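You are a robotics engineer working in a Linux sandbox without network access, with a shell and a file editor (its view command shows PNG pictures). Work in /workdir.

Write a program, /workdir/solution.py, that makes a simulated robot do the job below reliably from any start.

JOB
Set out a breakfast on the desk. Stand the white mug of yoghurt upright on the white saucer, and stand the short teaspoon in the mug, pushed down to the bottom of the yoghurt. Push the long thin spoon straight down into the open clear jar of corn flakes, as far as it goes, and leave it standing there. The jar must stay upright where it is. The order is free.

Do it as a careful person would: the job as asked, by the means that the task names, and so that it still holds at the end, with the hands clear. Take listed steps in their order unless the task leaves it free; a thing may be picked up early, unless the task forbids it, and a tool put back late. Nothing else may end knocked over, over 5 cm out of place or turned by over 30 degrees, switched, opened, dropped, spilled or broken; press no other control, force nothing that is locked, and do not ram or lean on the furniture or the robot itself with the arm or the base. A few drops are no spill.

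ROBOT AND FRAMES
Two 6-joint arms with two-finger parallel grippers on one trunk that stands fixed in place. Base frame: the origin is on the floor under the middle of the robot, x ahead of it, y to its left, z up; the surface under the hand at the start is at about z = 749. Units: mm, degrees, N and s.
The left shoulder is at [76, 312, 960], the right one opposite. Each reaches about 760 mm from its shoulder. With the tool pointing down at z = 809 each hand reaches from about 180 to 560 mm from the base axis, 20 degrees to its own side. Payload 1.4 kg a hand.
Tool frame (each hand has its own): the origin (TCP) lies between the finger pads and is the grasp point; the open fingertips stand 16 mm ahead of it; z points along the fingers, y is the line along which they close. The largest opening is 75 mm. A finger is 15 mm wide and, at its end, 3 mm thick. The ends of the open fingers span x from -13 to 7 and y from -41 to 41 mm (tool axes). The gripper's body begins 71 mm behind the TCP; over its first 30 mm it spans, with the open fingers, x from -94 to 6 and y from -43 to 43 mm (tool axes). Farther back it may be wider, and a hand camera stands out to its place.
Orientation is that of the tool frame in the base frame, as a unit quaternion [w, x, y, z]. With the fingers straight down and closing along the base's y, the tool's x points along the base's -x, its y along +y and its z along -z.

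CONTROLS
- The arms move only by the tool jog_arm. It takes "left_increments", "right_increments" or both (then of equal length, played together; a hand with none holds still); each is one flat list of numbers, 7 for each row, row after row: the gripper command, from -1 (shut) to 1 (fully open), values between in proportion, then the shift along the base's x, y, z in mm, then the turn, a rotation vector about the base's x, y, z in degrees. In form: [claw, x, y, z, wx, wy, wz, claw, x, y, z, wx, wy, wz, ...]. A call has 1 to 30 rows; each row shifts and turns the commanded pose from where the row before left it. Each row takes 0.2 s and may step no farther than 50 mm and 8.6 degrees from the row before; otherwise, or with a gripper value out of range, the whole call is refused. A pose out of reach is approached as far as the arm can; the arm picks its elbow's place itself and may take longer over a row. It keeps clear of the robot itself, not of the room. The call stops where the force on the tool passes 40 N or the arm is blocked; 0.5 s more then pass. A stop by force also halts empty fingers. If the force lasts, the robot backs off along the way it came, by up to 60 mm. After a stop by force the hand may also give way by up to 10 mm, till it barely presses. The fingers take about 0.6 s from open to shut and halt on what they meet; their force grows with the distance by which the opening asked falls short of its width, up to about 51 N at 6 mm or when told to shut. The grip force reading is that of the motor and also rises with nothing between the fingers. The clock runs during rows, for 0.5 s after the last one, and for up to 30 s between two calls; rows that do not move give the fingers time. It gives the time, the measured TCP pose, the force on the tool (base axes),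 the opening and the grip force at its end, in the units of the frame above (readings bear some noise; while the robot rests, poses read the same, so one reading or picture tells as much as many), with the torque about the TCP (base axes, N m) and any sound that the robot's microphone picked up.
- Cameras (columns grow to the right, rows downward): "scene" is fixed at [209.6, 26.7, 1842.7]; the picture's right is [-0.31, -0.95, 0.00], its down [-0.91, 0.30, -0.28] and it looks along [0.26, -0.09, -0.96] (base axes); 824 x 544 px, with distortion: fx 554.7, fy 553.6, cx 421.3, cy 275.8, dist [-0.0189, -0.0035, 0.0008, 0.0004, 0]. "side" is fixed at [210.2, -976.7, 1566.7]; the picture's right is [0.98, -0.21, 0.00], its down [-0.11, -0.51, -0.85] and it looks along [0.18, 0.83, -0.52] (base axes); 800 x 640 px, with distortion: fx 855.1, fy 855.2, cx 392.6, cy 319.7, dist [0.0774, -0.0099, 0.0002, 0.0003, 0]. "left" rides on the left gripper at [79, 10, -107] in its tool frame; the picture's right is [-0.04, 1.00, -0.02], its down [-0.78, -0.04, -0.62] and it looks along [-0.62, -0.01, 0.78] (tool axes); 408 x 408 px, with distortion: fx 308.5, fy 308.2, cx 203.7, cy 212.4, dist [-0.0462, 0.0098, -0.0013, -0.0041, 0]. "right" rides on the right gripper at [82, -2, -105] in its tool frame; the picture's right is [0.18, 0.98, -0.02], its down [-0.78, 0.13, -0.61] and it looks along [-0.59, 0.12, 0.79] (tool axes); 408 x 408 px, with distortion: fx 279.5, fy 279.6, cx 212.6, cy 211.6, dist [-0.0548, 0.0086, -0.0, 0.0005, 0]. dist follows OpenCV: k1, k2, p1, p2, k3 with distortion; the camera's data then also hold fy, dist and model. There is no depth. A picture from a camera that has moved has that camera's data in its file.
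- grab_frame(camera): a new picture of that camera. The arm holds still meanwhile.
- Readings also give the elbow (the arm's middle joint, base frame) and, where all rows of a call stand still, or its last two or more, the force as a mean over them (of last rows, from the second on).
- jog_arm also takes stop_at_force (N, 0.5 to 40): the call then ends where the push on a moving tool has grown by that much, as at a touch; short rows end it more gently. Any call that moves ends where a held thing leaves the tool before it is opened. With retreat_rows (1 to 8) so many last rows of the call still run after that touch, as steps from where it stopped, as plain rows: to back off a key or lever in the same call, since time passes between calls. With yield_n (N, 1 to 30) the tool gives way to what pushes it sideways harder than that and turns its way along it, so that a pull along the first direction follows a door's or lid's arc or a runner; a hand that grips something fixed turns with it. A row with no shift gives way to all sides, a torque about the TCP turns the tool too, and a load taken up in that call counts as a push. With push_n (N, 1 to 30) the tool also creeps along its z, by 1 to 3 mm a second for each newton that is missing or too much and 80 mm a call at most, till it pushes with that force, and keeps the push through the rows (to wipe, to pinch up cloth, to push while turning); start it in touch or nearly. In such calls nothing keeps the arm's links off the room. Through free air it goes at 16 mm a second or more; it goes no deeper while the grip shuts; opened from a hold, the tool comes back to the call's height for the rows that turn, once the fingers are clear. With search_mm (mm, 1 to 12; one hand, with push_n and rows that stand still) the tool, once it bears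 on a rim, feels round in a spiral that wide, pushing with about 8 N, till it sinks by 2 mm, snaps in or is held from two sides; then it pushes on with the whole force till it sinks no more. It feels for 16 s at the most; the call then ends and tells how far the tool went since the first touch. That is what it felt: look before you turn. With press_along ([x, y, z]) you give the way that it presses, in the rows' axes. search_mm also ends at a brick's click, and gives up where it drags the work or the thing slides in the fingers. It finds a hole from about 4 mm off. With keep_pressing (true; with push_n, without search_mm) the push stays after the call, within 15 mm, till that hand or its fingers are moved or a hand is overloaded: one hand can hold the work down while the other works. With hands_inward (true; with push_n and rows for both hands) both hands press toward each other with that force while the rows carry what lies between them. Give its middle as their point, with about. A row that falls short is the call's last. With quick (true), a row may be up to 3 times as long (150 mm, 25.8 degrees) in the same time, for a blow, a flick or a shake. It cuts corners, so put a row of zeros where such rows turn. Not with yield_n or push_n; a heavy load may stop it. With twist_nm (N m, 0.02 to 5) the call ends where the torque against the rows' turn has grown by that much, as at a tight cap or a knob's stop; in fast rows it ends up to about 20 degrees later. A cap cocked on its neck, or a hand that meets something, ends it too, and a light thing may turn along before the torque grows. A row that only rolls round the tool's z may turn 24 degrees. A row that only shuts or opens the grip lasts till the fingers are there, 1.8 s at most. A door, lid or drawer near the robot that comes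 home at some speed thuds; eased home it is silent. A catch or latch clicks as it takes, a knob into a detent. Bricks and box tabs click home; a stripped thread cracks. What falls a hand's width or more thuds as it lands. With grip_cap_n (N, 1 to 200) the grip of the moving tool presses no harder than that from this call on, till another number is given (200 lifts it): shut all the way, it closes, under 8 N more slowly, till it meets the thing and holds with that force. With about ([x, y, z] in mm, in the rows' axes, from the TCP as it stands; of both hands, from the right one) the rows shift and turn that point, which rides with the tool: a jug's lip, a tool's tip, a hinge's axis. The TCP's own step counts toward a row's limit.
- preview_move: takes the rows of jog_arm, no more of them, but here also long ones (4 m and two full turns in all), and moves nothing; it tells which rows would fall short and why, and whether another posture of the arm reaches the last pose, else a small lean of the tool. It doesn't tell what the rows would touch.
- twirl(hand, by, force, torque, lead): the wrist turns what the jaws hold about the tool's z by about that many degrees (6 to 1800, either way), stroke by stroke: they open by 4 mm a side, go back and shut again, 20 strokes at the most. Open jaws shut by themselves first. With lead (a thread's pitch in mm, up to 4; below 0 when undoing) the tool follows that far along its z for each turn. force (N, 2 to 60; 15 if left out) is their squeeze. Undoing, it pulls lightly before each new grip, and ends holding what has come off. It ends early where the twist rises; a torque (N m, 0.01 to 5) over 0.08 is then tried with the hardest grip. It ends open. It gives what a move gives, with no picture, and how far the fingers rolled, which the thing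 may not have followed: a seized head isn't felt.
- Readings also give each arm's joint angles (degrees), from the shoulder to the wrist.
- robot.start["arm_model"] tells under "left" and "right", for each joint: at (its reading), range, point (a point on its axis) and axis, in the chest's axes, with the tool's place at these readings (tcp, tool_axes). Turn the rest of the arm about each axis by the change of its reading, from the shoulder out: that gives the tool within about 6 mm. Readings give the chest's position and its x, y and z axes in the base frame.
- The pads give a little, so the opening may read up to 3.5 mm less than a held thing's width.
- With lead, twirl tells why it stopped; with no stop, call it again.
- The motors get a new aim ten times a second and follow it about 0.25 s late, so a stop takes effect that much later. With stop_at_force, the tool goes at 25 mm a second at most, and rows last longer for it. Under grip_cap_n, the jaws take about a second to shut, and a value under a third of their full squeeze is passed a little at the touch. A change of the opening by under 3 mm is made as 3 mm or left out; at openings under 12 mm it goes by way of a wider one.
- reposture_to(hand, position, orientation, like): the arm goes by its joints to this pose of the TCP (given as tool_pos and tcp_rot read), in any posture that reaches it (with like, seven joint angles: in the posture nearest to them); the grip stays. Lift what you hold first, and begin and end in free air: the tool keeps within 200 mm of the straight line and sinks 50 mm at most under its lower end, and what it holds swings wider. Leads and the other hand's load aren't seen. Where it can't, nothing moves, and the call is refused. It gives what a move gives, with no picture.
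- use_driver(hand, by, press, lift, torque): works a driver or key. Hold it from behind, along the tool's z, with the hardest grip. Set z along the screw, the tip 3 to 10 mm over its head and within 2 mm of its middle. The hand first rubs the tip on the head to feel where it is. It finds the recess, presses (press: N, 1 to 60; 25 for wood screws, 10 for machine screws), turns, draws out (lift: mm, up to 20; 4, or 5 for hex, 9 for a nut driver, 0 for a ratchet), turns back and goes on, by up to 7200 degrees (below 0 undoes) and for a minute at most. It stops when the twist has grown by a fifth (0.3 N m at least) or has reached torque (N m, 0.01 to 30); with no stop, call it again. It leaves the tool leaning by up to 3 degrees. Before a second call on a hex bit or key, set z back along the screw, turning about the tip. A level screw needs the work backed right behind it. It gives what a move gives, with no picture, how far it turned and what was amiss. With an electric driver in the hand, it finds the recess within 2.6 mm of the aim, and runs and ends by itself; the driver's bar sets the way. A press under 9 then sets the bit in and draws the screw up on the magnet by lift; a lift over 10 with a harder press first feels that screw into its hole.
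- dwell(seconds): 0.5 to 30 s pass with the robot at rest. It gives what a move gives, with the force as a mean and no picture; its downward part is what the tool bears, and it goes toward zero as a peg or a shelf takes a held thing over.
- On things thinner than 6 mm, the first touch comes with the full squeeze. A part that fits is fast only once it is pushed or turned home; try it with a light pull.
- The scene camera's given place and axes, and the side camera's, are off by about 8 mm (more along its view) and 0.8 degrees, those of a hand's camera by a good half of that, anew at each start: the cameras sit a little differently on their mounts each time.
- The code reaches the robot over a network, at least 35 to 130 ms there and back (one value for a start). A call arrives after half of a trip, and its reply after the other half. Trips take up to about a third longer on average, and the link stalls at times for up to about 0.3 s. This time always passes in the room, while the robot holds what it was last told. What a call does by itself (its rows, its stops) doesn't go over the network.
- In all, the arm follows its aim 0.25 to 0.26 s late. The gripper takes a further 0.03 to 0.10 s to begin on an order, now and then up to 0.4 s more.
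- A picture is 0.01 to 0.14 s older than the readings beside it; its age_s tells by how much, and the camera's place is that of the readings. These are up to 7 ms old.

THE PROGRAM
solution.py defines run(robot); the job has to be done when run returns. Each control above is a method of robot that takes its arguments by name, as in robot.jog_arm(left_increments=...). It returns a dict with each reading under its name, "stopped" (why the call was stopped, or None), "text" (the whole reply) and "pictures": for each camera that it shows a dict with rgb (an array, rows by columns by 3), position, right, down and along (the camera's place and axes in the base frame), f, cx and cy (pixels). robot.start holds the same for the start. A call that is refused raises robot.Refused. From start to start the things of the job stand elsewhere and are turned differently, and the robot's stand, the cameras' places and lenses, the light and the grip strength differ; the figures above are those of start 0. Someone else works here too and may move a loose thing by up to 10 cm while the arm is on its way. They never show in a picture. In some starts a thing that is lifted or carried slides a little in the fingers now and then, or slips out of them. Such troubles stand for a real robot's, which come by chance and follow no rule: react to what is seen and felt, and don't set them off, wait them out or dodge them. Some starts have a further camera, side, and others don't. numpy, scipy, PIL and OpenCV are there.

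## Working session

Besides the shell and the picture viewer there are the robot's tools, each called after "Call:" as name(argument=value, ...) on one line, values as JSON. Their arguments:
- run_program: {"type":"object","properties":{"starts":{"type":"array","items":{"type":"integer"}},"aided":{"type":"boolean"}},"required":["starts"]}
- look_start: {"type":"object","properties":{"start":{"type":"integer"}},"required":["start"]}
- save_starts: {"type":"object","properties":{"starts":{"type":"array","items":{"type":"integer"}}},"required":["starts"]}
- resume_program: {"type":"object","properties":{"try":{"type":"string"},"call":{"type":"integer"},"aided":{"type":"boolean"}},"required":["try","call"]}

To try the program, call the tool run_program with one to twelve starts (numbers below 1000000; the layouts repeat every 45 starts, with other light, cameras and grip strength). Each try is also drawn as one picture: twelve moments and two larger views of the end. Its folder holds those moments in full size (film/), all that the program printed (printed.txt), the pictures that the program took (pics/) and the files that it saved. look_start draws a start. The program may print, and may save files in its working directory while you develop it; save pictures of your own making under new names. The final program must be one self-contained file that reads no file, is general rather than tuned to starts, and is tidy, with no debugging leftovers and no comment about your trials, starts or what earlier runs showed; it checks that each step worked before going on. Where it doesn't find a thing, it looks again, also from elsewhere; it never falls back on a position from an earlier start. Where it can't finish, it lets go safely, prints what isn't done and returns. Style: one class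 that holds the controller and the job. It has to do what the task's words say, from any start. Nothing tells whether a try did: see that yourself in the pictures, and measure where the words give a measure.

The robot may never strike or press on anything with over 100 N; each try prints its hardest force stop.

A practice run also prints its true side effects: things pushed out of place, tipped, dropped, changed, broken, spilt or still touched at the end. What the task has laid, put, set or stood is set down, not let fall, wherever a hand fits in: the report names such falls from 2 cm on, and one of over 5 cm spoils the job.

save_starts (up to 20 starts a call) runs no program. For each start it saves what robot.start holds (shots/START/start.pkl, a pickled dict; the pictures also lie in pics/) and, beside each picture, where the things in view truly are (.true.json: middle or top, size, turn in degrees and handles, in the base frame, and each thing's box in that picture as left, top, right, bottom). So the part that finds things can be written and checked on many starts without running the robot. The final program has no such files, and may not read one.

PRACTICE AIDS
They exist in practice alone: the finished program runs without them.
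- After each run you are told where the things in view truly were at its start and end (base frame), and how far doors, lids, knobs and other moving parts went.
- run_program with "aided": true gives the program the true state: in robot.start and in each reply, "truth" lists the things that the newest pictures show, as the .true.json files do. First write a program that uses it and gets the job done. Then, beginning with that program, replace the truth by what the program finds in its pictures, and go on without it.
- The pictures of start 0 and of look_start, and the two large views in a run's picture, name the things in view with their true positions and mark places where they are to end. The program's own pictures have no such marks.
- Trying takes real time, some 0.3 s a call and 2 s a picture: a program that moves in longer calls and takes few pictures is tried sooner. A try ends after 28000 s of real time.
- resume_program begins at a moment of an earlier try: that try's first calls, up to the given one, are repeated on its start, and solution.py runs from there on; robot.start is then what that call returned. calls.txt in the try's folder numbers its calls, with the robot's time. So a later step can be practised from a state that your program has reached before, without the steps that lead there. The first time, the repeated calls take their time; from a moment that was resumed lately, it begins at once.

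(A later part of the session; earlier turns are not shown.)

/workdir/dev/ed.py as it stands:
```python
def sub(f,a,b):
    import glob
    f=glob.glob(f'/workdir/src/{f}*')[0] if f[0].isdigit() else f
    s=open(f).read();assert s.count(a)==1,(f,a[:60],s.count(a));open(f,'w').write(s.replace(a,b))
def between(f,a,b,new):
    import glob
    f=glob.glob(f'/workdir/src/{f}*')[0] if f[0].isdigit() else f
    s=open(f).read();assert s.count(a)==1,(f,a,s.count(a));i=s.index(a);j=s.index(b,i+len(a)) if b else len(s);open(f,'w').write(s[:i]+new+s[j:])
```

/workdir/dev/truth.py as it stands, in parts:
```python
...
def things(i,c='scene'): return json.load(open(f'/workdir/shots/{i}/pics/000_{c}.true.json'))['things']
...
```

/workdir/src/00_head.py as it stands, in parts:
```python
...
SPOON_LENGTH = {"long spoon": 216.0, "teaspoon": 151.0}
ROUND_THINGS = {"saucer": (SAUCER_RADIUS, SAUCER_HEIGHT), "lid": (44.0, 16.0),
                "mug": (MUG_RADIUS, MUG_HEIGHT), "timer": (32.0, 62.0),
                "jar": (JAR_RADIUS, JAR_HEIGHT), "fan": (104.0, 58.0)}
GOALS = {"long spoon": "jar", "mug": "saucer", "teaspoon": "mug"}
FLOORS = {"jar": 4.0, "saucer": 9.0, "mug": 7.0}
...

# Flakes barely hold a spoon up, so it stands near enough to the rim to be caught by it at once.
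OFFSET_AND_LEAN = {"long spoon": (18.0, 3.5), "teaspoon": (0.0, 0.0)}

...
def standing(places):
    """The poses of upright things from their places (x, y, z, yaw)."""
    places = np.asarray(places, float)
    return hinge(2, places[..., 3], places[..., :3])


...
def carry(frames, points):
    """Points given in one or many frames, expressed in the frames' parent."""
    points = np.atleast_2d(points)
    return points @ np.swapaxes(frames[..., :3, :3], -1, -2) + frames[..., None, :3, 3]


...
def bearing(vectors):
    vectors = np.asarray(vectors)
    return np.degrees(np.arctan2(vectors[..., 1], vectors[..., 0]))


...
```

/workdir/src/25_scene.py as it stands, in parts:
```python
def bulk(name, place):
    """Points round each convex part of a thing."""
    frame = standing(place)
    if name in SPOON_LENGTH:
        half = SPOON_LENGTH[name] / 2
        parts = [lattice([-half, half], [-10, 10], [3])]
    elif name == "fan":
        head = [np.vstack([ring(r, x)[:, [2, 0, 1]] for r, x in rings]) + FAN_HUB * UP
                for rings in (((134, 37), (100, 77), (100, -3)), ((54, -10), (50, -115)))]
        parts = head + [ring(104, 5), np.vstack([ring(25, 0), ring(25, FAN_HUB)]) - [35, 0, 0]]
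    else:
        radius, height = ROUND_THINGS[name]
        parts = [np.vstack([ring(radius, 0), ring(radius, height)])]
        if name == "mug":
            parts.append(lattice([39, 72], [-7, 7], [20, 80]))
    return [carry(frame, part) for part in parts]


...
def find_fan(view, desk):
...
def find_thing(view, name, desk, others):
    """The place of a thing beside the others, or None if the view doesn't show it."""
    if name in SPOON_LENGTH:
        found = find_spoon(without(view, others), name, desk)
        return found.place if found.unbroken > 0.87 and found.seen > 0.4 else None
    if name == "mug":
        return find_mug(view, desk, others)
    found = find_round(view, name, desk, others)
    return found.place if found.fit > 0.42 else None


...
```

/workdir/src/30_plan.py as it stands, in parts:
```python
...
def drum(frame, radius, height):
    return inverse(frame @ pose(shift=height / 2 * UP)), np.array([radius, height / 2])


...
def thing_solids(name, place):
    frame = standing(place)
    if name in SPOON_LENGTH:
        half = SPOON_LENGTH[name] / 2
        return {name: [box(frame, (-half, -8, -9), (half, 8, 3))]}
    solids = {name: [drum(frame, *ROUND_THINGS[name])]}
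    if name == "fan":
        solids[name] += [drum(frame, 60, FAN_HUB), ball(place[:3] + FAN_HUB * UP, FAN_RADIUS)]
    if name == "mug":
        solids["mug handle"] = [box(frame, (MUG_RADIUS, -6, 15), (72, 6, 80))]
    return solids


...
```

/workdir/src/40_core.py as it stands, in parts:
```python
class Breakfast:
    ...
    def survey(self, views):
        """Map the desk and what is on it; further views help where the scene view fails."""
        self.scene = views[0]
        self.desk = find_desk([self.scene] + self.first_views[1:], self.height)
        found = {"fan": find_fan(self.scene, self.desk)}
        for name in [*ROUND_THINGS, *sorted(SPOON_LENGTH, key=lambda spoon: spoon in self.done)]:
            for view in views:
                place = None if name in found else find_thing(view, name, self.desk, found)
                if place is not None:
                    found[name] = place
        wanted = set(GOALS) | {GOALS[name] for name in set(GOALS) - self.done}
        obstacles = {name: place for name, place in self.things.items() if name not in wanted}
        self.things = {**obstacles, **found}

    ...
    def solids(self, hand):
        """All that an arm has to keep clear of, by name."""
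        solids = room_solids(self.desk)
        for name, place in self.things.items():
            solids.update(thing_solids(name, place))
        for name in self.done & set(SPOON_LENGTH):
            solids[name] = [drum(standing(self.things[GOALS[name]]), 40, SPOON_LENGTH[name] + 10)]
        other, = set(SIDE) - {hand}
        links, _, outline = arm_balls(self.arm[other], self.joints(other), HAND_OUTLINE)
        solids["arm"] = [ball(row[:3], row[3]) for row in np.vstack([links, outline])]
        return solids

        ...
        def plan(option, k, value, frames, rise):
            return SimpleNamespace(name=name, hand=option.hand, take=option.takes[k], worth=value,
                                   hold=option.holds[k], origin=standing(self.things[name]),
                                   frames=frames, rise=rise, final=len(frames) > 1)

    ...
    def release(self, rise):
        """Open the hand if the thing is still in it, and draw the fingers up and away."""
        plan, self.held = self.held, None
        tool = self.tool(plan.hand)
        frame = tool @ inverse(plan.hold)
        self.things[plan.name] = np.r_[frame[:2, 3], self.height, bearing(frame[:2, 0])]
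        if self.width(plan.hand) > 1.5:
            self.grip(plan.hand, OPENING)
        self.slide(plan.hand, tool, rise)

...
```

```bash
cd /workdir/dev; export OMP_NUM_THREADS=1 OPENBLAS_NUM_THREADS=1; cp -r ../src src_v3; cat > e1.py <<'E'
from ed import *
sub('00','''GOALS = {''','''STANDING_SPOONS = {f"standing {name}": (35.0, size + 15) for name, size in SPOON_LENGTH.items()}
DRUMS = {**ROUND_THINGS, **STANDING_SPOONS}
GOALS = {''')
sub('00','''# Flakes barely hold a spoon up, so it stands near enough to the rim to be caught by it at once.
OFFSET_AND_LEAN = {"long spoon": (18.0, 3.5), "teaspoon": (0.0, 0.0)}''','''# Flakes and yoghurt barely hold a spoon up, so it stands where the rim catches it at once.
OFFSET_AND_LEAN = {"long spoon": (18.0, 3.5), "teaspoon": (15.0, 5.0)}''')
sub('25','radius, height = ROUND_THINGS[name]','radius, height = DRUMS[name]')
sub('30','drum(frame, *ROUND_THINGS[name])','drum(frame, *DRUMS[name])')
sub('25','''        return found.place if found.unbroken > 0.87 and found.seen > 0.4 else None''','''        least_seen = 0.4 if found.fit > 0.83 and f"standing {name}" not in others else 0.9
        return found.place if found.unbroken > 0.87 and found.seen > least_seen else None''')
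between('40','''        found = {"fan": find_fan''','''        wanted = set(GOALS)''','''        found = {name: self.things.pop(name) for name in STANDING_SPOONS if name in self.things}
        found["fan"] = find_fan(self.scene, self.desk)
        spoons = sorted(SPOON_LENGTH, key=lambda spoon: spoon in self.done)
        for view, name in product(views, [*ROUND_THINGS, *spoons]):
            if name not in found and (view is self.scene or name not in self.done):
                place = find_thing(view, name, self.desk, found)
                if place is not None:
                    found[name] = place
                    found.pop(f"standing {name}", None)
''')
sub('40','''        for name in self.done & set(SPOON_LENGTH):
            solids[name] = [drum(standing(self.things[GOALS[name]]), 40, SPOON_LENGTH[name] + 10)]
''','')
sub('40','''        self.things[plan.name] = np.r_[frame[:2, 3], self.height, bearing(frame[:2, 0])]
''','''        if frame[2, 0] < -0.9:
            top = carry(frame, [-SPOON_LENGTH[plan.name] / 2, 0, 0])[0]
            self.things[f"standing {plan.name}"] = np.r_[top[:2], self.height, 0]
        else:
            self.things[plan.name] = np.r_[frame[:2, 3], self.height, bearing(frame[:2, 0])]
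''')
E
cat ed.py; python3 e1.py; grep -n "def survey" -A19 ../src/40_core.py; cat fake.py
```

```text
def sub(f,a,b):
    import glob
    f=glob.glob(f'/workdir/src/{f}*')[0] if f[0].isdigit() else f
    s=open(f).read();assert s.count(a)==1,(f,a[:60],s.count(a));open(f,'w').write(s.replace(a,b))
def between(f,a,b,new):
    import glob
    f=glob.glob(f'/workdir/src/{f}*')[0] if f[0].isdigit() else f
    s=open(f).read();assert s.count(a)==1,(f,a,s.count(a));i=s.index(a);j=s.index(b,i+len(a)) if b else len(s);open(f,'w').write(s[:i]+new+s[j:])
60:    def survey(self, views):
61-        """Map the desk and what is on it; further views help where the scene view fails."""
62-        self.scene = views[0]
63-        self.desk = find_desk([self.scene] + self.first_views[1:], self.height)
64-        found = {name: self.things.pop(name) for name in STANDING_SPOONS if name in self.things}
65-        found["fan"] = find_fan(self.scene, self.desk)
66-        spoons = sorted(SPOON_LENGTH, key=lambda spoon: spoon in self.done)
67-        for view, name in product(views, [*ROUND_THINGS, *spoons]):
68-            if name not in found and (view is self.scene or name not in self.done):
69-                place = find_thing(view, name, self.desk, found)
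70-                if place is not None:
71-                    found[name] = place
72-                    found.pop(f"standing {name}", None)
73-        wanted = set(GOALS) | {GOALS[name] for name in set(GOALS) - self.done}
74-        obstacles = {name: place for name, place in self.things.items() if name not in wanted}
75-        self.things = {**obstacles, **found}
76-
77-    def calibrate(self, hand):
78-        """Show the desk to a hand's camera from several sides, and fit the arm to the pictures."""
79-        shots = []
from lib import *
import io,contextlib
class Fake:
    class Refused(Exception): pass
    def __init__(s,i):
        s.start=TR.load(i);s.r=dict(s.start);s.T={h:TR.read_pose(s.start,h) for h in SIDE};s.n=0;s.rows=0
    def grab_frame(s,camera): return s.start
    def jog_arm(s,**k):
        s.n+=1
        for h in SIDE:
            for r in np.reshape(k.get(h+'_increments',[]),(-1,7)):
                T=s.T[h];s.T[h]=pose(r[4:],T[:3,3]+r[1:4])@shifted(T,-T[:3,3]);s.rows+=1
                s.r[h+'_width']=max(10,(r[0]+1)*37.5)
            q=joints_for(arm_model(h,0*ARM_DOUBT),s.T[h])
            q[[0,4,5]]*=-SIDE[h];q[4]+=90;s.r[h+'_joint angles']=np.insert(q,2,0)
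        s.r['stopped']=None;return dict(s.r)
class Sim(Breakfast):
    def survey(s,v): s.desk=s.D;s.height=s.D[2];s.things={k:v.copy() for k,v in s.W.items()};s.scene=v[0]
    def calibrate(s,h):
        v=s.viewpoints(h,6);s.out.append(f'cal{h[0]}'+('' if len(v)==6 else f'({len(v)})'))
        for p in v: s.travel(h,p)
        s.calibrated.add(h)
    def confirm(s,names):
        if s.held:
            n=sorted(names)[-1];s.out.append('v%d'%np.isfinite(outline_votes(s.view('scene'),n,s.things[n])).sum())
    def close_look(s,h,n): pass
    def slide(s,h,t,g,f=0): return super().slide(h,t,max(g,0),99)
    def release(s,rise):
        p=s.held;super().release(rise)
        if p.final and p.name!='mug' and rise>45: del s.W[p.name]
        else: s.W[p.name]=s.things[p.name]+[0,0,9*p.final,0]
    def glide(s,h,g,l):
        z=[];st=s.step
        s.step=lambda h,t:(st(h,t),z.append((t@inverse(s.held.hold))[2,3]-s.height))
        try: super().glide(h,g,l)
        finally: del s.step
        if z and max(z)>l+8: s.out.append('HIGH%d'%max(z))
    def note(s,*w):
        if w[0]=='plan' and w[2] in s.calibrated: s.out.append(f'|{w[1][0]}{w[2][0].upper()}{"" if w[3] else "~"}{w[4]:.0f}')
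        if w[0]=='TROUBLE': s.out.append(f'!{w[1]}')
def make(i):
    R=Fake(i);B=Sim(R);B.D,B.W=tworld(i);B.out=[];return R,B
def one(i):
    t0=time.time();R,B=make(i)
    with contextlib.redirect_stdout(io.StringIO()): B.run()
    return f'{i} {time.time()-t0:.0f}s {len(B.done)} '+' '.join(B.out)[:200]
if __name__=='__main__':
    from multiprocessing import Pool
    for o in Pool(2).imap(one,[int(a) for a in sys.argv[1:]] or [i for i in TR.STARTS if i<45]): print(o,flush=True)
```

```bash
cd /workdir/dev; export OMP_NUM_THREADS=1 OPENBLAS_NUM_THREADS=1; cat > e1.py <<'E'
from ed import *
sub('40','''(view is self.scene or name not in self.done):''','''(view is self.scene or name not in self.done & set(spoons)):''')
sub('fake.py','''if p.final and p.name!='mug' and rise>45: del s.W[p.name]''','''if p.name not in s.things: del s.W[p.name];s.W['standing '+p.name]=s.things['standing '+p.name]''')
E
python3 e1.py; python3 fake.py; cd ..; cat src/*.py dev/tail.py > solution.py
```

```text
0 9s 3 call |lL~16 |lL28 v19 calr |mR26 v34 |tR28 v38
1 10s 3 !no hand has room to bring the long spoon to the jar calr |mR~14 |mR30 v30 |tR~17 |tR24 v64 |lR~-29 call |lL6 v37
2 5s 3 call |lL28 v22 calr |mR26 v32 |tR28 v38
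3 5s 3 calr |lR~9 call |lL25 v39 |mR~15 |mR26 v22 |tL19 v44
4 8s 3 call |lL26 v23 calr |mR~17 |mR30 v10 |tL~21 |tL28 v46
5 8s 3 call |lL20 v39 calr |mR~17 |mR29 v24 |tR18 v64
6 5s 3 call |lL28 v22 calr |mR26 v36 |tR~21 |tR28 v44
7 9s 3 call |lL~20 |lL28 v40 calr |mR~16 |mR30 v22 |tR28 v56
8 7s 3 call |lL16 v35 calr |mR~0 |mR29 v20 |tL~21 |tL28 v44
9 4s 3 calr |lR~1 |lR28 v40 |mR26 v40 |tR28 v64
10 12s 3 call |lL~22 |lL28 v35 calr |mR~17 |mR30 v30 |tR28 v64
11 4s 3 call |lL23 v18 calr |mR26 v52 |tR28 v48
12 7s 3 call |lL~5 |lL16 v41 calr |mR~15 |mR30 v26 |tR11 v64
13 3s 3 calr |lR20 v20 |mR~15 |mR29 v8 |tR28 v52
14 8s 3 call |lL~22 |lL28 v39 calr |mR~12 |mR30 v12 |tL28 v54
15 5s 3 call |lL~22 |lL28 v22 calr |mR26 v46 |tR~21 |tR28 v64
16 7s 3 call |lL~4 |lL27 v21 calr |mR26 v38 |tL~21 |tR28 v48
17 6s 3 call |lL21 v23 calr |mR26 v26 |tR28 v38
18 4s 3 calr |lR18 v32 |mR~17 |mR30 v14 |tR26 v62
19 7s 3 call |lL~22 |lL28 v38 !no hand has room to bring the mug to the saucer calr |mR~-29 |mR29 v18 |tR28 v34
20 4s 3 call |lL~10 |lL26 v20 |mL25 v16 |tL~21 |tL28 v58
21 10s 3 call |lL~22 |lL28 v24 calr |mR~15 |mR29 v44 |tR~21 |tR28 v54
22 6s 3 call calr |lL~22 |lR28 v42 |mR26 v36 |tR~21 |tR28 v54
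24 5s 3 calr |lR28 v36 |mR~17 |mR30 v30 |tR~17 |tR28 v52
26 8s 3 call |lL14 v35 calr |mR26 v52 |tL~21 |tR28 v62
27 10s 3 call |lL~22 |lL28 v22 calr |mR~15 |mR30 v36 |tR28 v64
28 3s 3 calr |lR19 v40 |mR26 v52 |tR28 v64
29 7s 3 call |lL26 v41 calr |mR~15 |mR29 v30 |tL~21 |tR28 v54
30 7s 3 call |lL20 v40 calr |mR26 v32 |tR28 v52
31 12s 3 call |lL~6 |lL20 v37 calr |mR~17 |mR29 v20 |tL14 v48
32 6s 3 call |lL~17 |lL28 v30 calr |mR26 v38 |tR28 v58
33 7s 3 call |lL24 v38 calr |mR~13 |mR29 v16 |tR28 v30
34 7s 3 call |lL26 v24 |mL~13 calr |mR26 v24 |tL~21 |tL28 v40
35 4s 3 calr |lR21 v28 |mR26 v46 |tR~21 |tR28 v30
36 7s 3 call |lL24 v20 calr |mR~17 |mR30 v38 |tR28 v64
37 5s 3 calr |lR~9 |lR28 v39 |mR26 v46 |tR~21 |tR28 v54
38 4s 3 calr |lR~22 |lR28 v40 |mR26 v36 |tR26 v32
39 7s 3 call |lL25 v20 calr |mR~12 |mR29 v52 |tR28 v34
40 10s 3 call |lL28 v24 calr |mR~17 |mR29 v52 |tR25 v32
41 10s 3 call |lL26 v39 calr |mR~17 |mR29 v20 |tR28 v50
42 8s 3 calr |lR23 v40 |mR~17 |mR30 v22 |tR28 v64
43 9s 3 call |lL~16 |lL24 v21 calr |mR~15 |mR29 v40 |tR21 v46
44 7s 3 call |lL~14 |lL28 v39 calr |mR26 v34 |tR15 v62
```

Call:
run_program(starts=[4,6,7,53,10,11,59,15,16,17,18,65], aided=true)

```text
start 4: the program ran to its end; ended at 169 s after 83 calls; force stops 0; side effects: none; picture: runs/025_start4/film.png
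truly, at the start (base frame, mm): diner mug middle [704.0, -132.0, 790.0], turned -37.0 degrees; saucer middle [541.0, -86.0, 754.0], turned 169.0 degrees; teaspoon middle [366.0, -86.0, 746.0], turned -147.0 degrees; soda spoon middle [339.0, 140.0, 746.0], turned -91.0 degrees; corn flakes jar middle [566.0, 80.0, 818.0], turned 2.0 degrees; dial middle [481.0, -302.0, 791.0], turned to 0.0 degrees (shut 0.0, open 355.0); kitchen timer middle [481.0, -302.0, 761.0], turned -86.0 degrees; desk fan speed dial middle [545.0, 316.0, 791.0], turned to 0.0 degrees (shut 0.0, open 120.0); desk fan vanes middle [573.0, 313.0, 1008.0], turned to 0.0 degrees (shut 0.0, open 180.0); desk fan middle [615.0, 308.0, 943.0], turned -97.0 degrees; desk drawer middle [445.0, -3.0, 635.0], slid to 0.0 (shut 0.0, open 300.0); permit file drawer middle [476.0, -703.0, 785.0], slid to 0.0 (shut 0.0, open 360.0)
truly, at the end (base frame, mm): diner mug middle [704.0, -132.0, 790.0], turned -37.0 degrees; saucer middle [541.0, -86.0, 754.0], turned 169.0 degrees; teaspoon middle [366.0, -86.0, 746.0], turned -147.0 degrees; soda spoon middle [540.0, 89.0, 855.0], turned -20.0 degrees; corn flakes jar middle [566.0, 80.0, 818.0], turned 2.0 degrees; desk fan vanes middle [573.0, 313.0, 1008.0], turned to 0.0 degrees (shut 0.0, open 180.0); dial middle [481.0, -302.0, 791.0], turned to 0.0 degrees (shut 0.0, open 355.0); kitchen timer middle [481.0, -302.0, 761.0], turned -86.0 degrees; desk fan speed dial middle [545.0, 316.0, 791.0], turned to 0.0 degrees (shut 0.0, open 120.0); desk fan middle [615.0, 308.0, 943.0], turned -97.0 degrees
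truly, parts that move: dial turns from 0 (shut) to 355 (open) degrees: 0 at the start, 0 to 0 on the way, 0 at the end; desk fan speed dial turns from 0 (shut) to 120 (open) degrees: 0 at the start, 0 to 0 on the way, 0 at the end; desk fan vanes turns from 0 (shut) to 180 (open) degrees: 0 at the start, 0 to 0 on the way, 0 at the end; desk drawer slides from 0 (shut) to 300 (open) mm: 0 at the start, 0 to 0 on the way, 0 at the end; permit file drawer slides from 0 (shut) to 360 (open) mm: 0 at the start, 0 to 0 on the way, 0 at the end; first aid cabinet door turns from 0 (shut) to 105 (open) degrees: 0 at the start, 0 to 0 on the way, 0 at the end
CRASH

start 6: the program ran to its end; ended at 153 s after 81 calls; force stops 0; side effects: none; picture: runs/025_start6/film.png
truly, at the start (base frame, mm): diner mug middle [679.0, -167.0, 804.0], turned 64.0 degrees; saucer middle [528.0, -230.0, 768.0], turned -163.0 degrees; teaspoon middle [332.0, -280.0, 760.0], turned 6.0 degrees; soda spoon middle [368.0, 39.0, 760.0], turned 60.0 degrees; corn flakes jar middle [539.0, -60.0, 832.0], turned 34.0 degrees; dial middle [383.0, -420.0, 805.0], turned to 0.0 degrees (shut 0.0, open 355.0); kitchen timer middle [383.0, -420.0, 774.0], turned -118.0 degrees; desk fan speed dial middle [578.0, 236.0, 804.0], turned to 0.0 degrees (shut 0.0, open 120.0); desk fan middle [619.0, 179.0, 957.0], turned -144.0 degrees; desk fan vanes middle [594.0, 213.0, 1022.0], turned to 0.0 degrees (shut 0.0, open 180.0); desk drawer middle [424.0, -35.0, 649.0], slid to 0.0 (shut 0.0, open 300.0); corn flakes jar cap middle [695.0, -37.0, 765.0], turned -140.0 degrees; permit file drawer middle [422.0, -735.0, 799.0], slid to 0.0 (shut 0.0, open 360.0)
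truly, at the end (base frame, mm): diner mug middle [679.0, -167.0, 804.0], turned 64.0 degrees; saucer middle [528.0, -230.0, 768.0], turned -163.0 degrees; teaspoon middle [332.0, -280.0, 760.0], turned 6.0 degrees; soda spoon middle [538.0, -87.0, 869.0], turned 88.0 degrees; corn flakes jar middle [539.0, -60.0, 832.0], turned 34.0 degrees; dial middle [383.0, -420.0, 805.0], turned to 0.0 degrees (shut 0.0, open 355.0); kitchen timer middle [383.0, -420.0, 774.0], turned -118.0 degrees; desk fan vanes middle [594.0, 213.0, 1022.0], turned to 0.0 degrees (shut 0.0, open 180.0); desk fan speed dial middle [578.0, 236.0, 804.0], turned to 0.0 degrees (shut 0.0, open 120.0); desk fan middle [619.0, 179.0, 957.0], turned -144.0 degrees; permit file drawer middle [422.0, -735.0, 799.0], slid to 0.0 (shut 0.0, open 360.0)
truly, parts that move: dial turns from 0 (shut) to 355 (open) degrees: 0 at the start, 0 to 0 on the way, 0 at the end; desk fan speed dial turns from 0 (shut) to 120 (open) degrees: 0 at the start, 0 to 0 on the way, 0 at the end; desk fan vanes turns from 0 (shut) to 180 (open) degrees: 0 at the start, 0 to 0 on the way, 0 at the end; desk drawer slides from 0 (shut) to 300 (open) mm: 0 at the start, 0 to 0 on the way, 0 at the end; permit file drawer slides from 0 (shut) to 360 (open) mm: 0 at the start, 0 to 0 on the way, 0 at the end
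CRASH

start 7: the program ran to its end; ended at 219 s after 118 calls; force stops 0; side effects: none; picture: runs/025_start7/film.png
truly, at the start (base frame, mm): diner mug middle [721.0, -154.0, 802.0], turned 27.0 degrees; saucer middle [474.0, -101.0, 766.0], turned -96.0 degrees; teaspoon middle [359.0, -44.0, 757.0], turned -82.0 degrees; soda spoon middle [414.0, 122.0, 757.0], turned -99.0 degrees; corn flakes jar middle [515.0, 66.0, 830.0], turned 111.0 degrees; dial middle [449.0, -294.0, 803.0], turned to 0.0 degrees (shut 0.0, open 355.0); kitchen timer middle [449.0, -294.0, 772.0], turned -62.0 degrees; desk fan speed dial middle [488.0, 395.0, 802.0], turned to 0.0 degrees (shut 0.0, open 120.0); desk fan middle [554.0, 370.0, 954.0], turned -111.0 degrees; desk fan vanes middle [515.0, 385.0, 1020.0], turned to 0.1 degrees (shut 0.0, open 180.0); desk drawer middle [468.0, 34.0, 647.0], slid to 0.0 (shut 0.0, open 300.0); corn flakes jar cap middle [666.0, 121.0, 763.0], turned -176.0 degrees; permit file drawer middle [515.0, -664.0, 796.0], slid to 0.0 (shut 0.0, open 360.0)
truly, at the end (base frame, mm): diner mug middle [721.0, -154.0, 802.0], turned 27.0 degrees; saucer middle [474.0, -101.0, 766.0], turned -96.0 degrees; teaspoon middle [359.0, -44.0, 757.0], turned -82.0 degrees; soda spoon middle [493.0, 82.0, 866.0], turned -31.0 degrees; corn flakes jar middle [515.0, 66.0, 830.0], turned 111.0 degrees; desk fan vanes middle [515.0, 385.0, 1020.0], turned to 0.1 degrees (shut 0.0, open 180.0); dial middle [449.0, -294.0, 803.0], turned to 0.0 degrees (shut 0.0, open 355.0); desk fan speed dial middle [488.0, 395.0, 802.0], turned to 0.0 degrees (shut 0.0, open 120.0); desk fan middle [554.0, 370.0, 954.0], turned -111.0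 degrees; kitchen timer middle [449.0, -294.0, 772.0], turned -62.0 degrees
truly, parts that move: dial turns from 0 (shut) to 355 (open) degrees: 0 at the start, 0 to 0 on the way, 0 at the end; desk fan speed dial turns from 0 (shut) to 120 (open) degrees: 0 at the start, 0 to 0 on the way, 0 at the end; desk fan vanes turns from 0 (shut) to 180 (open) degrees: 0.1 at the start, 0.1 to 0.1 on the way, 0.1 at the end; desk drawer slides from 0 (shut) to 300 (open) mm: 0 at the start, 0 to 0 on the way, 0 at the end; permit file drawer slides from 0 (shut) to 360 (open) mm: 0 at the start, 0 to 0 on the way, 0 at the end
CRASH

start 53: the program ran to its end; ended at 176 s after 83 calls; force stops 0; side effects: none; picture: runs/025_start53/film.png
truly, at the start (base frame, mm): diner mug middle [731.0, -56.0, 792.0], turned -138.0 degrees; saucer middle [535.0, -78.0, 756.0], turned 91.0 degrees; teaspoon middle [380.0, -35.0, 748.0], turned 162.0 degrees; soda spoon middle [433.0, 205.0, 748.0], turned 92.0 degrees; corn flakes jar middle [549.0, 123.0, 820.0], turned 107.0 degrees; dial middle [407.0, -281.0, 793.0], turned to 0.0 degrees (shut 0.0, open 355.0); kitchen timer middle [407.0, -281.0, 762.0], turned -106.0 degrees; desk fan speed dial middle [562.0, 355.0, 792.0], turned to 0.0 degrees (shut 0.0, open 120.0); desk fan vanes middle [582.0, 335.0, 1010.0], turned to 0.0 degrees (shut 0.0, open 180.0); desk fan middle [612.0, 306.0, 945.0], turned -135.0 degrees; desk drawer middle [471.0, -13.0, 637.0], slid to 0.0 (shut 0.0, open 300.0); permit file drawer middle [500.0, -713.0, 787.0], slid to 0.0 (shut 0.0, open 360.0)
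truly, at the end (base frame, mm): diner mug middle [731.0, -56.0, 792.0], turned -138.0 degrees; saucer middle [535.0, -78.0, 756.0], turned 91.0 degrees; teaspoon middle [380.0, -35.0, 748.0], turned 162.0 degrees; soda spoon middle [520.0, 128.0, 857.0], turned -10.0 degrees; corn flakes jar middle [549.0, 123.0, 820.0], turned 107.0 degrees; dial middle [407.0, -281.0, 793.0], turned to 0.0 degrees (shut 0.0, open 355.0); desk fan vanes middle [582.0, 335.0, 1010.0], turned to 0.0 degrees (shut 0.0, open 180.0); kitchen timer middle [407.0, -281.0, 762.0], turned -106.0 degrees; desk fan speed dial middle [562.0, 355.0, 792.0], turned to 0.0 degrees (shut 0.0, open 120.0); desk fan middle [612.0, 306.0, 945.0], turned -135.0 degrees
truly, parts that move: dial turns from 0 (shut) to 355 (open) degrees: 0 at the start, 0 to 0 on the way, 0 at the end; desk fan speed dial turns from 0 (shut) to 120 (open) degrees: 0 at the start, 0 to 0 on the way, 0 at the end; desk fan vanes turns from 0 (shut) to 180 (open) degrees: 0 at the start, 0 to 0 on the way, 0 at the end; desk drawer slides from 0 (shut) to 300 (open) mm: 0 at the start, 0 to 0 on the way, 0 at the end; permit file drawer slides from 0 (shut) to 360 (open) mm: 0 at the start, 0 to 0 on the way, 0 at the end; first aid cabinet door turns from 0 (shut) to 105 (open) degrees: 0 at the start, 0 to 0 on the way, 0 at the end
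CRASH

start 10: the program ran to its end; ended at 234 s after 126 calls; force stops 0; side effects: none; picture: runs/025_start10/film.png
truly, at the start (base frame, mm): diner mug middle [703.0, -207.0, 805.0], turned -94.0 degrees; saucer middle [530.0, -191.0, 768.0], turned -100.0 degrees; teaspoon middle [363.0, -204.0, 760.0], turned -42.0 degrees; soda spoon middle [389.0, 100.0, 760.0], turned -85.0 degrees; corn flakes jar middle [574.0, 26.0, 833.0], turned -170.0 degrees; dial middle [482.0, -335.0, 805.0], turned to 0.0 degrees (shut 0.0, open 355.0); kitchen timer middle [482.0, -335.0, 775.0], turned -51.0 degrees; desk fan speed dial middle [459.0, 317.0, 805.0], turned to 0.0 degrees (shut 0.0, open 120.0); desk fan middle [528.0, 307.0, 957.0], turned -99.0 degrees; desk fan vanes middle [487.0, 313.0, 1023.0], turned to 0.0 degrees (shut 0.0, open 180.0); desk drawer middle [420.0, 0.0, 650.0], slid to 0.0 (shut 0.0, open 300.0); permit file drawer middle [483.0, -697.0, 799.0], slid to 0.0 (shut 0.0, open 360.0); sales ledger middle [619.0, -668.0, 1010.0], turned -169.0 degrees
truly, at the end (base frame, mm): diner mug middle [703.0, -207.0, 805.0], turned -94.0 degrees; saucer middle [530.0, -191.0, 768.0], turned -100.0 degrees; teaspoon middle [363.0, -204.0, 760.0], turned -42.0 degrees; soda spoon middle [551.0, 39.0, 869.0], turned -32.0 degrees; corn flakes jar middle [574.0, 26.0, 833.0], turned -170.0 degrees; desk fan vanes middle [487.0, 313.0, 1023.0], turned to 0.0 degrees (shut 0.0, open 180.0); desk fan speed dial middle [459.0, 317.0, 805.0], turned to 0.0 degrees (shut 0.0, open 120.0); desk fan middle [528.0, 307.0, 957.0], turned -99.0 degrees; dial middle [482.0, -335.0, 805.0], turned to 0.0 degrees (shut 0.0, open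 355.0); kitchen timer middle [482.0, -335.0, 775.0], turned -51.0 degrees
truly, parts that move: dial turns from 0 (shut) to 355 (open) degrees: 0 at the start, 0 to 0 on the way, 0 at the end; desk fan speed dial turns from 0 (shut) to 120 (open) degrees: 0 at the start, 0 to 0 on the way, 0 at the end; desk fan vanes turns from 0 (shut) to 180 (open) degrees: 0 at the start, 0 to 0 on the way, 0 at the end; desk drawer slides from 0 (shut) to 300 (open) mm: 0 at the start, 0 to 0 on the way, 0 at the end; permit file drawer slides from 0 (shut) to 360 (open) mm: 0 at the start, 0 to 0 on the way, 0 at the end; first aid cabinet door turns from 0 (shut) to 105 (open) degrees: 0 at the start, 0 to 0 on the way, 0 at the end
CRASH

start 11: the program ran to its end; ended at 157 s after 80 calls; force stops 0; side effects: none; picture: runs/025_start11/film.png
truly, at the start (base frame, mm): diner mug middle [670.0, -133.0, 800.0], turned 123.0 degrees; saucer middle [480.0, -198.0, 764.0], turned -178.0 degrees; teaspoon middle [317.0, -174.0, 755.0], turned -105.0 degrees; soda spoon middle [344.0, 29.0, 755.0], turned -124.0 degrees; corn flakes jar middle [547.0, 20.0, 828.0], turned 174.0 degrees; dial middle [378.0, -369.0, 801.0], turned to 0.0 degrees (shut 0.0, open 355.0); kitchen timer middle [378.0, -369.0, 770.0], turned -35.0 degrees; desk fan speed dial middle [583.0, 222.0, 800.0], turned to 0.0 degrees (shut 0.0, open 120.0); desk fan middle [626.0, 277.0, 952.0], turned -38.0 degrees; desk fan vanes middle [601.0, 244.0, 1018.0], turned to 0.0 degrees (shut 0.0, open 180.0); desk drawer middle [401.0, -58.0, 645.0], slid to 0.0 (shut 0.0, open 300.0); corn flakes jar cap middle [667.0, 13.0, 761.0], turned -176.0 degrees
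truly, at the end (base frame, mm): diner mug middle [670.0, -133.0, 800.0], turned 123.0 degrees; saucer middle [480.0, -198.0, 764.0], turned -178.0 degrees; teaspoon middle [317.0, -174.0, 755.0], turned -105.0 degrees; soda spoon middle [523.0, 31.0, 864.0], turned -21.0 degrees; corn flakes jar middle [547.0, 20.0, 828.0], turned 174.0 degrees; dial middle [378.0, -369.0, 801.0], turned to 0.0 degrees (shut 0.0, open 355.0); kitchen timer middle [378.0, -369.0, 770.0], turned -35.0 degrees; desk fan vanes middle [601.0, 244.0, 1018.0], turned to 0.0 degrees (shut 0.0, open 180.0); desk fan middle [626.0, 277.0, 952.0], turned -38.0 degrees; desk fan speed dial middle [583.0, 222.0, 800.0], turned to 0.0 degrees (shut 0.0, open 120.0)
truly, parts that move: dial turns from 0 (shut) to 355 (open) degrees: 0 at the start, 0 to 0 on the way, 0 at the end; desk fan speed dial turns from 0 (shut) to 120 (open) degrees: 0 at the start, 0 to 0 on the way, 0 at the end; desk fan vanes turns from 0 (shut) to 180 (open) degrees: 0 at the start, 0 to 0 on the way, 0 at the end; desk drawer slides from 0 (shut) to 300 (open) mm: 0 at the start, 0 to 0 on the way, 0 at the end; first aid cabinet door turns from 0 (shut) to 105 (open) degrees: 0 at the start, 0 to 0 on the way, 0 at the end
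CRASH

start 59: the program ran to its end; ended at 224 s after 116 calls; force stops 0; side effects: none; picture: runs/025_start59/film.png
truly, at the start (base frame, mm): diner mug middle [718.0, -6.0, 799.0], turned 84.0 degrees; saucer middle [514.0, -61.0, 763.0], turned 56.0 degrees; teaspoon middle [328.0, 99.0, 755.0], turned 113.0 degrees; soda spoon middle [447.0, 180.0, 755.0], turned -115.0 degrees; corn flakes jar middle [564.0, 147.0, 827.0], turned -136.0 degrees; dial middle [430.0, -231.0, 800.0], turned to 0.0 degrees (shut 0.0, open 355.0); kitchen timer middle [430.0, -231.0, 770.0], turned -117.0 degrees; desk fan speed dial middle [540.0, 426.0, 800.0], turned to 0.0 degrees (shut 0.0, open 120.0); desk fan vanes middle [568.0, 423.0, 1017.0], turned to 0.0 degrees (shut 0.0, open 180.0); desk fan middle [609.0, 418.0, 952.0], turned -97.0 degrees; desk drawer middle [451.0, 59.0, 644.0], slid to 0.0 (shut 0.0, open 300.0); permit file drawer middle [512.0, -638.0, 794.0], slid to 0.0 (shut 0.0, open 360.0); sales ledger middle [605.0, -615.0, 1005.0], turned -166.0 degrees; corn flakes jar cap middle [697.0, 192.0, 760.0], turned 173.0 degrees
truly, at the end (base frame, mm): diner mug middle [718.0, -6.0, 799.0], turned 84.0 degrees; saucer middle [514.0, -61.0, 763.0], turned 56.0 degrees; teaspoon middle [328.0, 99.0, 755.0], turned 113.0 degrees; soda spoon middle [535.0, 155.0, 864.0], turned -20.0 degrees; corn flakes jar middle [564.0, 147.0, 827.0], turned -135.0 degrees; dial middle [430.0, -231.0, 800.0], turned to 0.0 degrees (shut 0.0, open 355.0); desk fan vanes middle [568.0, 423.0, 1017.0], turned to 0.0 degrees (shut 0.0, open 180.0); kitchen timer middle [430.0, -231.0, 770.0], turned -117.0 degrees; desk fan speed dial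 middle [540.0, 426.0, 800.0], turned to 0.0 degrees (shut 0.0, open 120.0); desk fan middle [609.0, 418.0, 952.0], turned -97.0 degrees
truly, parts that move: dial turns from 0 (shut) to 355 (open) degrees: 0 at the start, 0 to 0 on the way, 0 at the end; desk fan speed dial turns from 0 (shut) to 120 (open) degrees: 0 at the start, 0 to 0 on the way, 0 at the end; desk fan vanes turns from 0 (shut) to 180 (open) degrees: 0 at the start, 0 to 0 on the way, 0 at the end; desk drawer slides from 0 (shut) to 300 (open) mm: 0 at the start, 0 to 0 on the way, 0 at the end; permit file drawer slides from 0 (shut) to 360 (open) mm: 0 at the start, 0 to 0 on the way, 0 at the end; first aid cabinet door turns from 0 (shut) to 105 (open) degrees: 0 at the start, 0 to 0 on the way, 0 at the end
CRASH

start 15: the program ran to its end; ended at 215 s after 120 calls; force stops 0; side effects: none; picture: runs/025_start15/film.png
truly, at the start (base frame, mm): diner mug middle [660.0, -268.0, 807.0], turned -118.0 degrees; saucer middle [512.0, -290.0, 771.0], turned 161.0 degrees; teaspoon middle [334.0, -239.0, 762.0], turned -5.0 degrees; soda spoon middle [378.0, 42.0, 762.0], turned -71.0 degrees; corn flakes jar middle [562.0, -121.0, 835.0], turned 2.0 degrees; dial middle [289.0, -465.0, 808.0], turned to 0.0 degrees (shut 0.0, open 355.0); kitchen timer middle [289.0, -465.0, 777.0], turned -102.0 degrees; desk fan speed dial middle [593.0, 108.0, 807.0], turned to 0.0 degrees (shut 0.0, open 120.0); desk fan middle [649.0, 151.0, 959.0], turned -52.0 degrees; desk fan vanes middle [616.0, 126.0, 1025.0], turned to 0.0 degrees (shut 0.0, open 180.0); desk drawer middle [428.0, -83.0, 652.0], slid to 0.0 (shut 0.0, open 300.0); corn flakes jar cap middle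 [688.0, -126.0, 768.0], turned 162.0 degrees
truly, at the end (base frame, mm): diner mug middle [660.0, -268.0, 807.0], turned -118.0 degrees; saucer middle [512.0, -290.0, 771.0], turned 161.0 degrees; teaspoon middle [334.0, -239.0, 762.0], turned -5.0 degrees; soda spoon middle [540.0, -128.0, 870.0], turned 19.0 degrees; corn flakes jar middle [562.0, -121.0, 835.0], turned 2.0 degrees; dial middle [289.0, -465.0, 808.0], turned to 0.0 degrees (shut 0.0, open 355.0); kitchen timer middle [289.0, -465.0, 777.0], turned -102.0 degrees; desk fan vanes middle [616.0, 126.0, 1025.0], turned to 0.0 degrees (shut 0.0, open 180.0); sales ledger middle [419.0, -787.0, 1012.0], turned -172.0 degrees
truly, parts that move: dial turns from 0 (shut) to 355 (open) degrees: 0 at the start, 0 to 0 on the way, 0 at the end; desk fan speed dial turns from 0 (shut) to 120 (open) degrees: 0 at the start, 0 to 0 on the way, 0 at the end; desk fan vanes turns from 0 (shut) to 180 (open) degrees: 0 at the start, 0 to 0 on the way, 0 at the end; desk drawer slides from 0 (shut) to 300 (open) mm: 0 at the start, 0 to 0 on the way, 0 at the end
CRASH

start 16: the program ran to its end; ended at 198 s after 101 calls; force stops 0; side effects: none; picture: runs/025_start16/film.png
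truly, at the start (base frame, mm): diner mug middle [692.0, -192.0, 794.0], turned -54.0 degrees; saucer middle [451.0, -190.0, 758.0], turned -77.0 degrees; teaspoon middle [319.0, 69.0, 749.0], turned -76.0 degrees; soda spoon middle [407.0, 105.0, 749.0], turned -82.0 degrees; corn flakes jar middle [518.0, 55.0, 822.0], turned -62.0 degrees; dial middle [371.0, -291.0, 795.0], turned to 0.0 degrees (shut 0.0, open 355.0); kitchen timer middle [371.0, -291.0, 764.0], turned -101.0 degrees; desk fan speed dial middle [494.0, 306.0, 794.0], turned to 0.0 degrees (shut 0.0, open 120.0); desk fan vanes middle [519.0, 292.0, 1012.0], turned to 0.0 degrees (shut 0.0, open 180.0); desk fan middle [555.0, 271.0, 946.0], turned -120.0 degrees; desk drawer middle [424.0, -1.0, 639.0], slid to 0.0 (shut 0.0, open 300.0); permit file drawer middle [372.0, -699.0, 789.0], slid to 0.0 (shut 0.0, open 360.0); sales ledger middle [521.0, -693.0, 999.0], turned -179.0 degrees
truly, at the end (base frame, mm): diner mug middle [692.0, -192.0, 794.0], turned -54.0 degrees; saucer middle [451.0, -190.0, 758.0], turned -77.0 degrees; teaspoon middle [319.0, 69.0, 749.0], turned -76.0 degrees; soda spoon middle [494.0, 41.0, 858.0], turned 28.0 degrees; corn flakes jar middle [518.0, 55.0, 822.0], turned -62.0 degrees; desk fan vanes middle [519.0, 292.0, 1012.0], turned to 0.0 degrees (shut 0.0, open 180.0); dial middle [371.0, -291.0, 795.0], turned to 0.0 degrees (shut 0.0, open 355.0); kitchen timer middle [371.0, -291.0, 764.0], turned -101.0 degrees; desk fan speed dial middle [494.0, 306.0, 794.0], turned to 0.0 degrees (shut 0.0, open 120.0); desk fan middle [555.0, 271.0, 946.0], turned -120.0 degrees
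truly, parts that move: dial turns from 0 (shut) to 355 (open) degrees: 0 at the start, 0 to 0 on the way, 0 at the end; desk fan speed dial turns from 0 (shut) to 120 (open) degrees: 0 at the start, 0 to 0 on the way, 0 at the end; desk fan vanes turns from 0 (shut) to 180 (open) degrees: 0 at the start, 0 to 0 on the way, 0 at the end; desk drawer slides from 0 (shut) to 300 (open) mm: 0 at the start, 0 to 0 on the way, 0 at the end; permit file drawer slides from 0 (shut) to 360 (open) mm: 0 at the start, 0 to 0 on the way, 0 at the end; first aid cabinet door turns from 0 (shut) to 105 (open) degrees: 0 at the start, 0 to 0 on the way, 0 at the end
CRASH

start 17: the program ran to its end; ended at 167 s after 84 calls; force stops 0; side effects: none; picture: runs/025_start17/film.png
truly, at the start (base frame, mm): diner mug middle [672.0, -232.0, 794.0], turned -103.0 degrees; saucer middle [470.0, -230.0, 757.0], turned 128.0 degrees; teaspoon middle [342.0, -121.0, 749.0], turned -112.0 degrees; soda spoon middle [384.0, 17.0, 749.0], turned 9.0 degrees; corn flakes jar middle [576.0, -26.0, 822.0], turned 123.0 degrees; dial middle [420.0, -388.0, 794.0], turned to 0.0 degrees (shut 0.0, open 355.0); kitchen timer middle [420.0, -388.0, 764.0], turned -139.0 degrees; desk fan speed dial middle [546.0, 268.0, 794.0], turned to 0.0 degrees (shut 0.0, open 120.0); desk fan vanes middle [567.0, 249.0, 1012.0], turned to 0.0 degrees (shut 0.0, open 180.0); desk fan middle [598.0, 221.0, 946.0], turned -132.0 degrees; desk drawer middle [437.0, -51.0, 639.0], slid to 0.0 (shut 0.0, open 300.0); corn flakes jar cap middle [718.0, -40.0, 755.0], turned 154.0 degrees
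truly, at the end (base frame, mm): diner mug middle [672.0, -232.0, 794.0], turned -103.0 degrees; saucer middle [470.0, -230.0, 757.0], turned 128.0 degrees; teaspoon middle [342.0, -121.0, 749.0], turned -112.0 degrees; soda spoon middle [555.0, -13.0, 857.0], turned -31.0 degrees; corn flakes jar middle [576.0, -26.0, 822.0], turned 123.0 degrees; dial middle [420.0, -388.0, 794.0], turned to 0.0 degrees (shut 0.0, open 355.0); desk fan vanes middle [567.0, 249.0, 1012.0], turned to 0.0 degrees (shut 0.0, open 180.0); kitchen timer middle [420.0, -388.0, 764.0], turned -139.0 degrees; desk fan speed dial middle [546.0, 268.0, 794.0], turned to 0.0 degrees (shut 0.0, open 120.0); desk fan middle [598.0, 221.0, 946.0], turned -132.0 degrees; sales ledger middle [495.0, -768.0, 999.0], turned 171.0 degrees; permit file drawer middle [369.0, -748.0, 788.0], slid to 0.0 (shut 0.0, open 360.0)
truly, parts that move: dial turns from 0 (shut) to 355 (open) degrees: 0 at the start, 0 to 0 on the way, 0 at the end; desk fan speed dial turns from 0 (shut) to 120 (open) degrees: 0 at the start, 0 to 0 on the way, 0 at the end; desk fan vanes turns from 0 (shut) to 180 (open) degrees: 0 at the start, 0 to 0 on the way, 0 at the end; desk drawer slides from 0 (shut) to 300 (open) mm: 0 at the start, 0 to 0 on the way, 0 at the end; permit file drawer slides from 0 (shut) to 360 (open) mm: 0 at the start, 0 to 0 on the way, 0 at the end; first aid cabinet door turns from 0 (shut) to 105 (open) degrees: 0 at the start, 0 to 0 on the way, 0 at the end
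CRASH

start 18: the program ran to its end; ended at 261 s after 138 calls; force stops 0; side effects: none; picture: runs/025_start18/film.png
truly, at the start (base frame, mm): diner mug middle [737.0, -239.0, 791.0], turned -16.0 degrees; saucer middle [514.0, -172.0, 755.0], turned -8.0 degrees; teaspoon middle [394.0, -172.0, 747.0], turned -76.0 degrees; soda spoon middle [354.0, 38.0, 747.0], turned -79.0 degrees; corn flakes jar middle [544.0, -28.0, 819.0], turned -19.0 degrees; dial middle [371.0, -371.0, 792.0], turned to 0.0 degrees (shut 0.0, open 355.0); kitchen timer middle [371.0, -371.0, 761.0], turned -47.0 degrees; desk fan speed dial middle [628.0, 213.0, 791.0], turned to 0.0 degrees (shut 0.0, open 120.0); desk fan middle [665.0, 273.0, 944.0], turned -32.0 degrees; desk fan vanes middle [643.0, 238.0, 1009.0], turned to 0.0 degrees (shut 0.0, open 180.0); desk drawer middle [455.0, 4.0, 636.0], slid to 0.0 (shut 0.0, open 300.0); permit file drawer middle [447.0, -696.0, 786.0], slid to 0.0 (shut 0.0, open 360.0); sales ledger middle [578.0, -666.0, 997.0], turned -179.0 degrees
truly, at the end (base frame, mm): diner mug middle [737.0, -239.0, 791.0], turned -16.0 degrees; saucer middle [514.0, -172.0, 755.0], turned -8.0 degrees; teaspoon middle [394.0, -172.0, 747.0], turned -76.0 degrees; soda spoon middle [524.0, -10.0, 856.0], turned -41.0 degrees; corn flakes jar middle [544.0, -28.0, 819.0], turned -19.0 degrees; dial middle [371.0, -371.0, 792.0], turned to 0.0 degrees (shut 0.0, open 355.0); kitchen timer middle [371.0, -371.0, 761.0], turned -47.0 degrees; desk fan vanes middle [643.0, 238.0, 1009.0], turned to 0.0 degrees (shut 0.0, open 180.0); sales ledger middle [578.0, -666.0, 997.0], turned -179.0 degrees; desk fan middle [665.0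, 273.0, 944.0], turned -32.0 degrees
truly, parts that move: dial turns from 0 (shut) to 355 (open) degrees: 0 at the start, 0 to 0 on the way, 0 at the end; desk fan speed dial turns from 0 (shut) to 120 (open) degrees: 0 at the start, 0 to 0 on the way, 0 at the end; desk fan vanes turns from 0 (shut) to 180 (open) degrees: 0 at the start, 0 to 0 on the way, 0 at the end; desk drawer slides from 0 (shut) to 300 (open) mm: 0 at the start, 0 to 0 on the way, 0 at the end; permit file drawer slides from 0 (shut) to 360 (open) mm: 0 at the start, 0 to 0 on the way, 0 at the end; first aid cabinet door turns from 0 (shut) to 105 (open) degrees: 0 at the start, 0 to 0 on the way, 0 at the end
CRASH

start 65: the program ran to its end; ended at 231 s after 123 calls; force stops 0; side effects: none; picture: runs/025_start65/film.png
truly, at the start (base frame, mm): diner mug middle [626.0, 438.0, 807.0], turned -166.0 degrees; saucer middle [483.0, 291.0, 770.0], turned -33.0 degrees; teaspoon middle [368.0, 217.0, 762.0], turned 154.0 degrees; soda spoon middle [415.0, 414.0, 762.0], turned -111.0 degrees; corn flakes jar middle [363.0, 519.0, 835.0], turned 140.0 degrees; desk fan middle [175.0, 720.0, 959.0], turned -94.0 degrees; desk fan speed dial middle [105.0, 725.0, 807.0], turned to 0.0 degrees (shut 0.0, open 120.0); desk fan vanes middle [134.0, 723.0, 1025.0], turned to 0.0 degrees (shut 0.0, open 180.0); corn flakes jar cap middle [448.0, 612.0, 768.0], turned -156.0 degrees; desk drawer middle [346.0, 397.0, 652.0], slid to 0.0 (shut 0.0, open 300.0); dial middle [568.0, 98.0, 807.0], turned to 0.0 degrees (shut 0.0, open 355.0); kitchen timer middle [568.0, 98.0, 777.0], turned -57.0 degrees
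truly, at the end (base frame, mm): diner mug middle [626.0, 438.0, 807.0], turned -166.0 degrees; saucer middle [483.0, 291.0, 770.0], turned -33.0 degrees; teaspoon middle [368.0, 217.0, 762.0], turned 154.0 degrees; soda spoon middle [360.0, 492.0, 871.0], turned 69.0 degrees; corn flakes jar middle [363.0, 519.0, 835.0], turned 140.0 degrees; dial middle [568.0, 98.0, 807.0], turned to 0.0 degrees (shut 0.0, open 355.0); kitchen timer middle [568.0, 98.0, 777.0], turned -57.0 degrees
truly, parts that move: desk fan speed dial turns from 0 (shut) to 120 (open) degrees: 0 at the start, 0 to 0 on the way, 0 at the end; desk fan vanes turns from 0 (shut) to 180 (open) degrees: 0 at the start, 0 to 0 on the way, 0 at the end; desk drawer slides from 0 (shut) to 300 (open) mm: 0 at the start, 0 to 0 on the way, 0 at the end; dial turns from 0 (shut) to 355 (open) degrees: 0 at the start, 0 to 0 on the way, 0 at the end; first aid cabinet door turns from 0 (shut) to 105 (open) degrees: 0 at the start, 0 to 0 on the way, 0 at the end
CRASH
```

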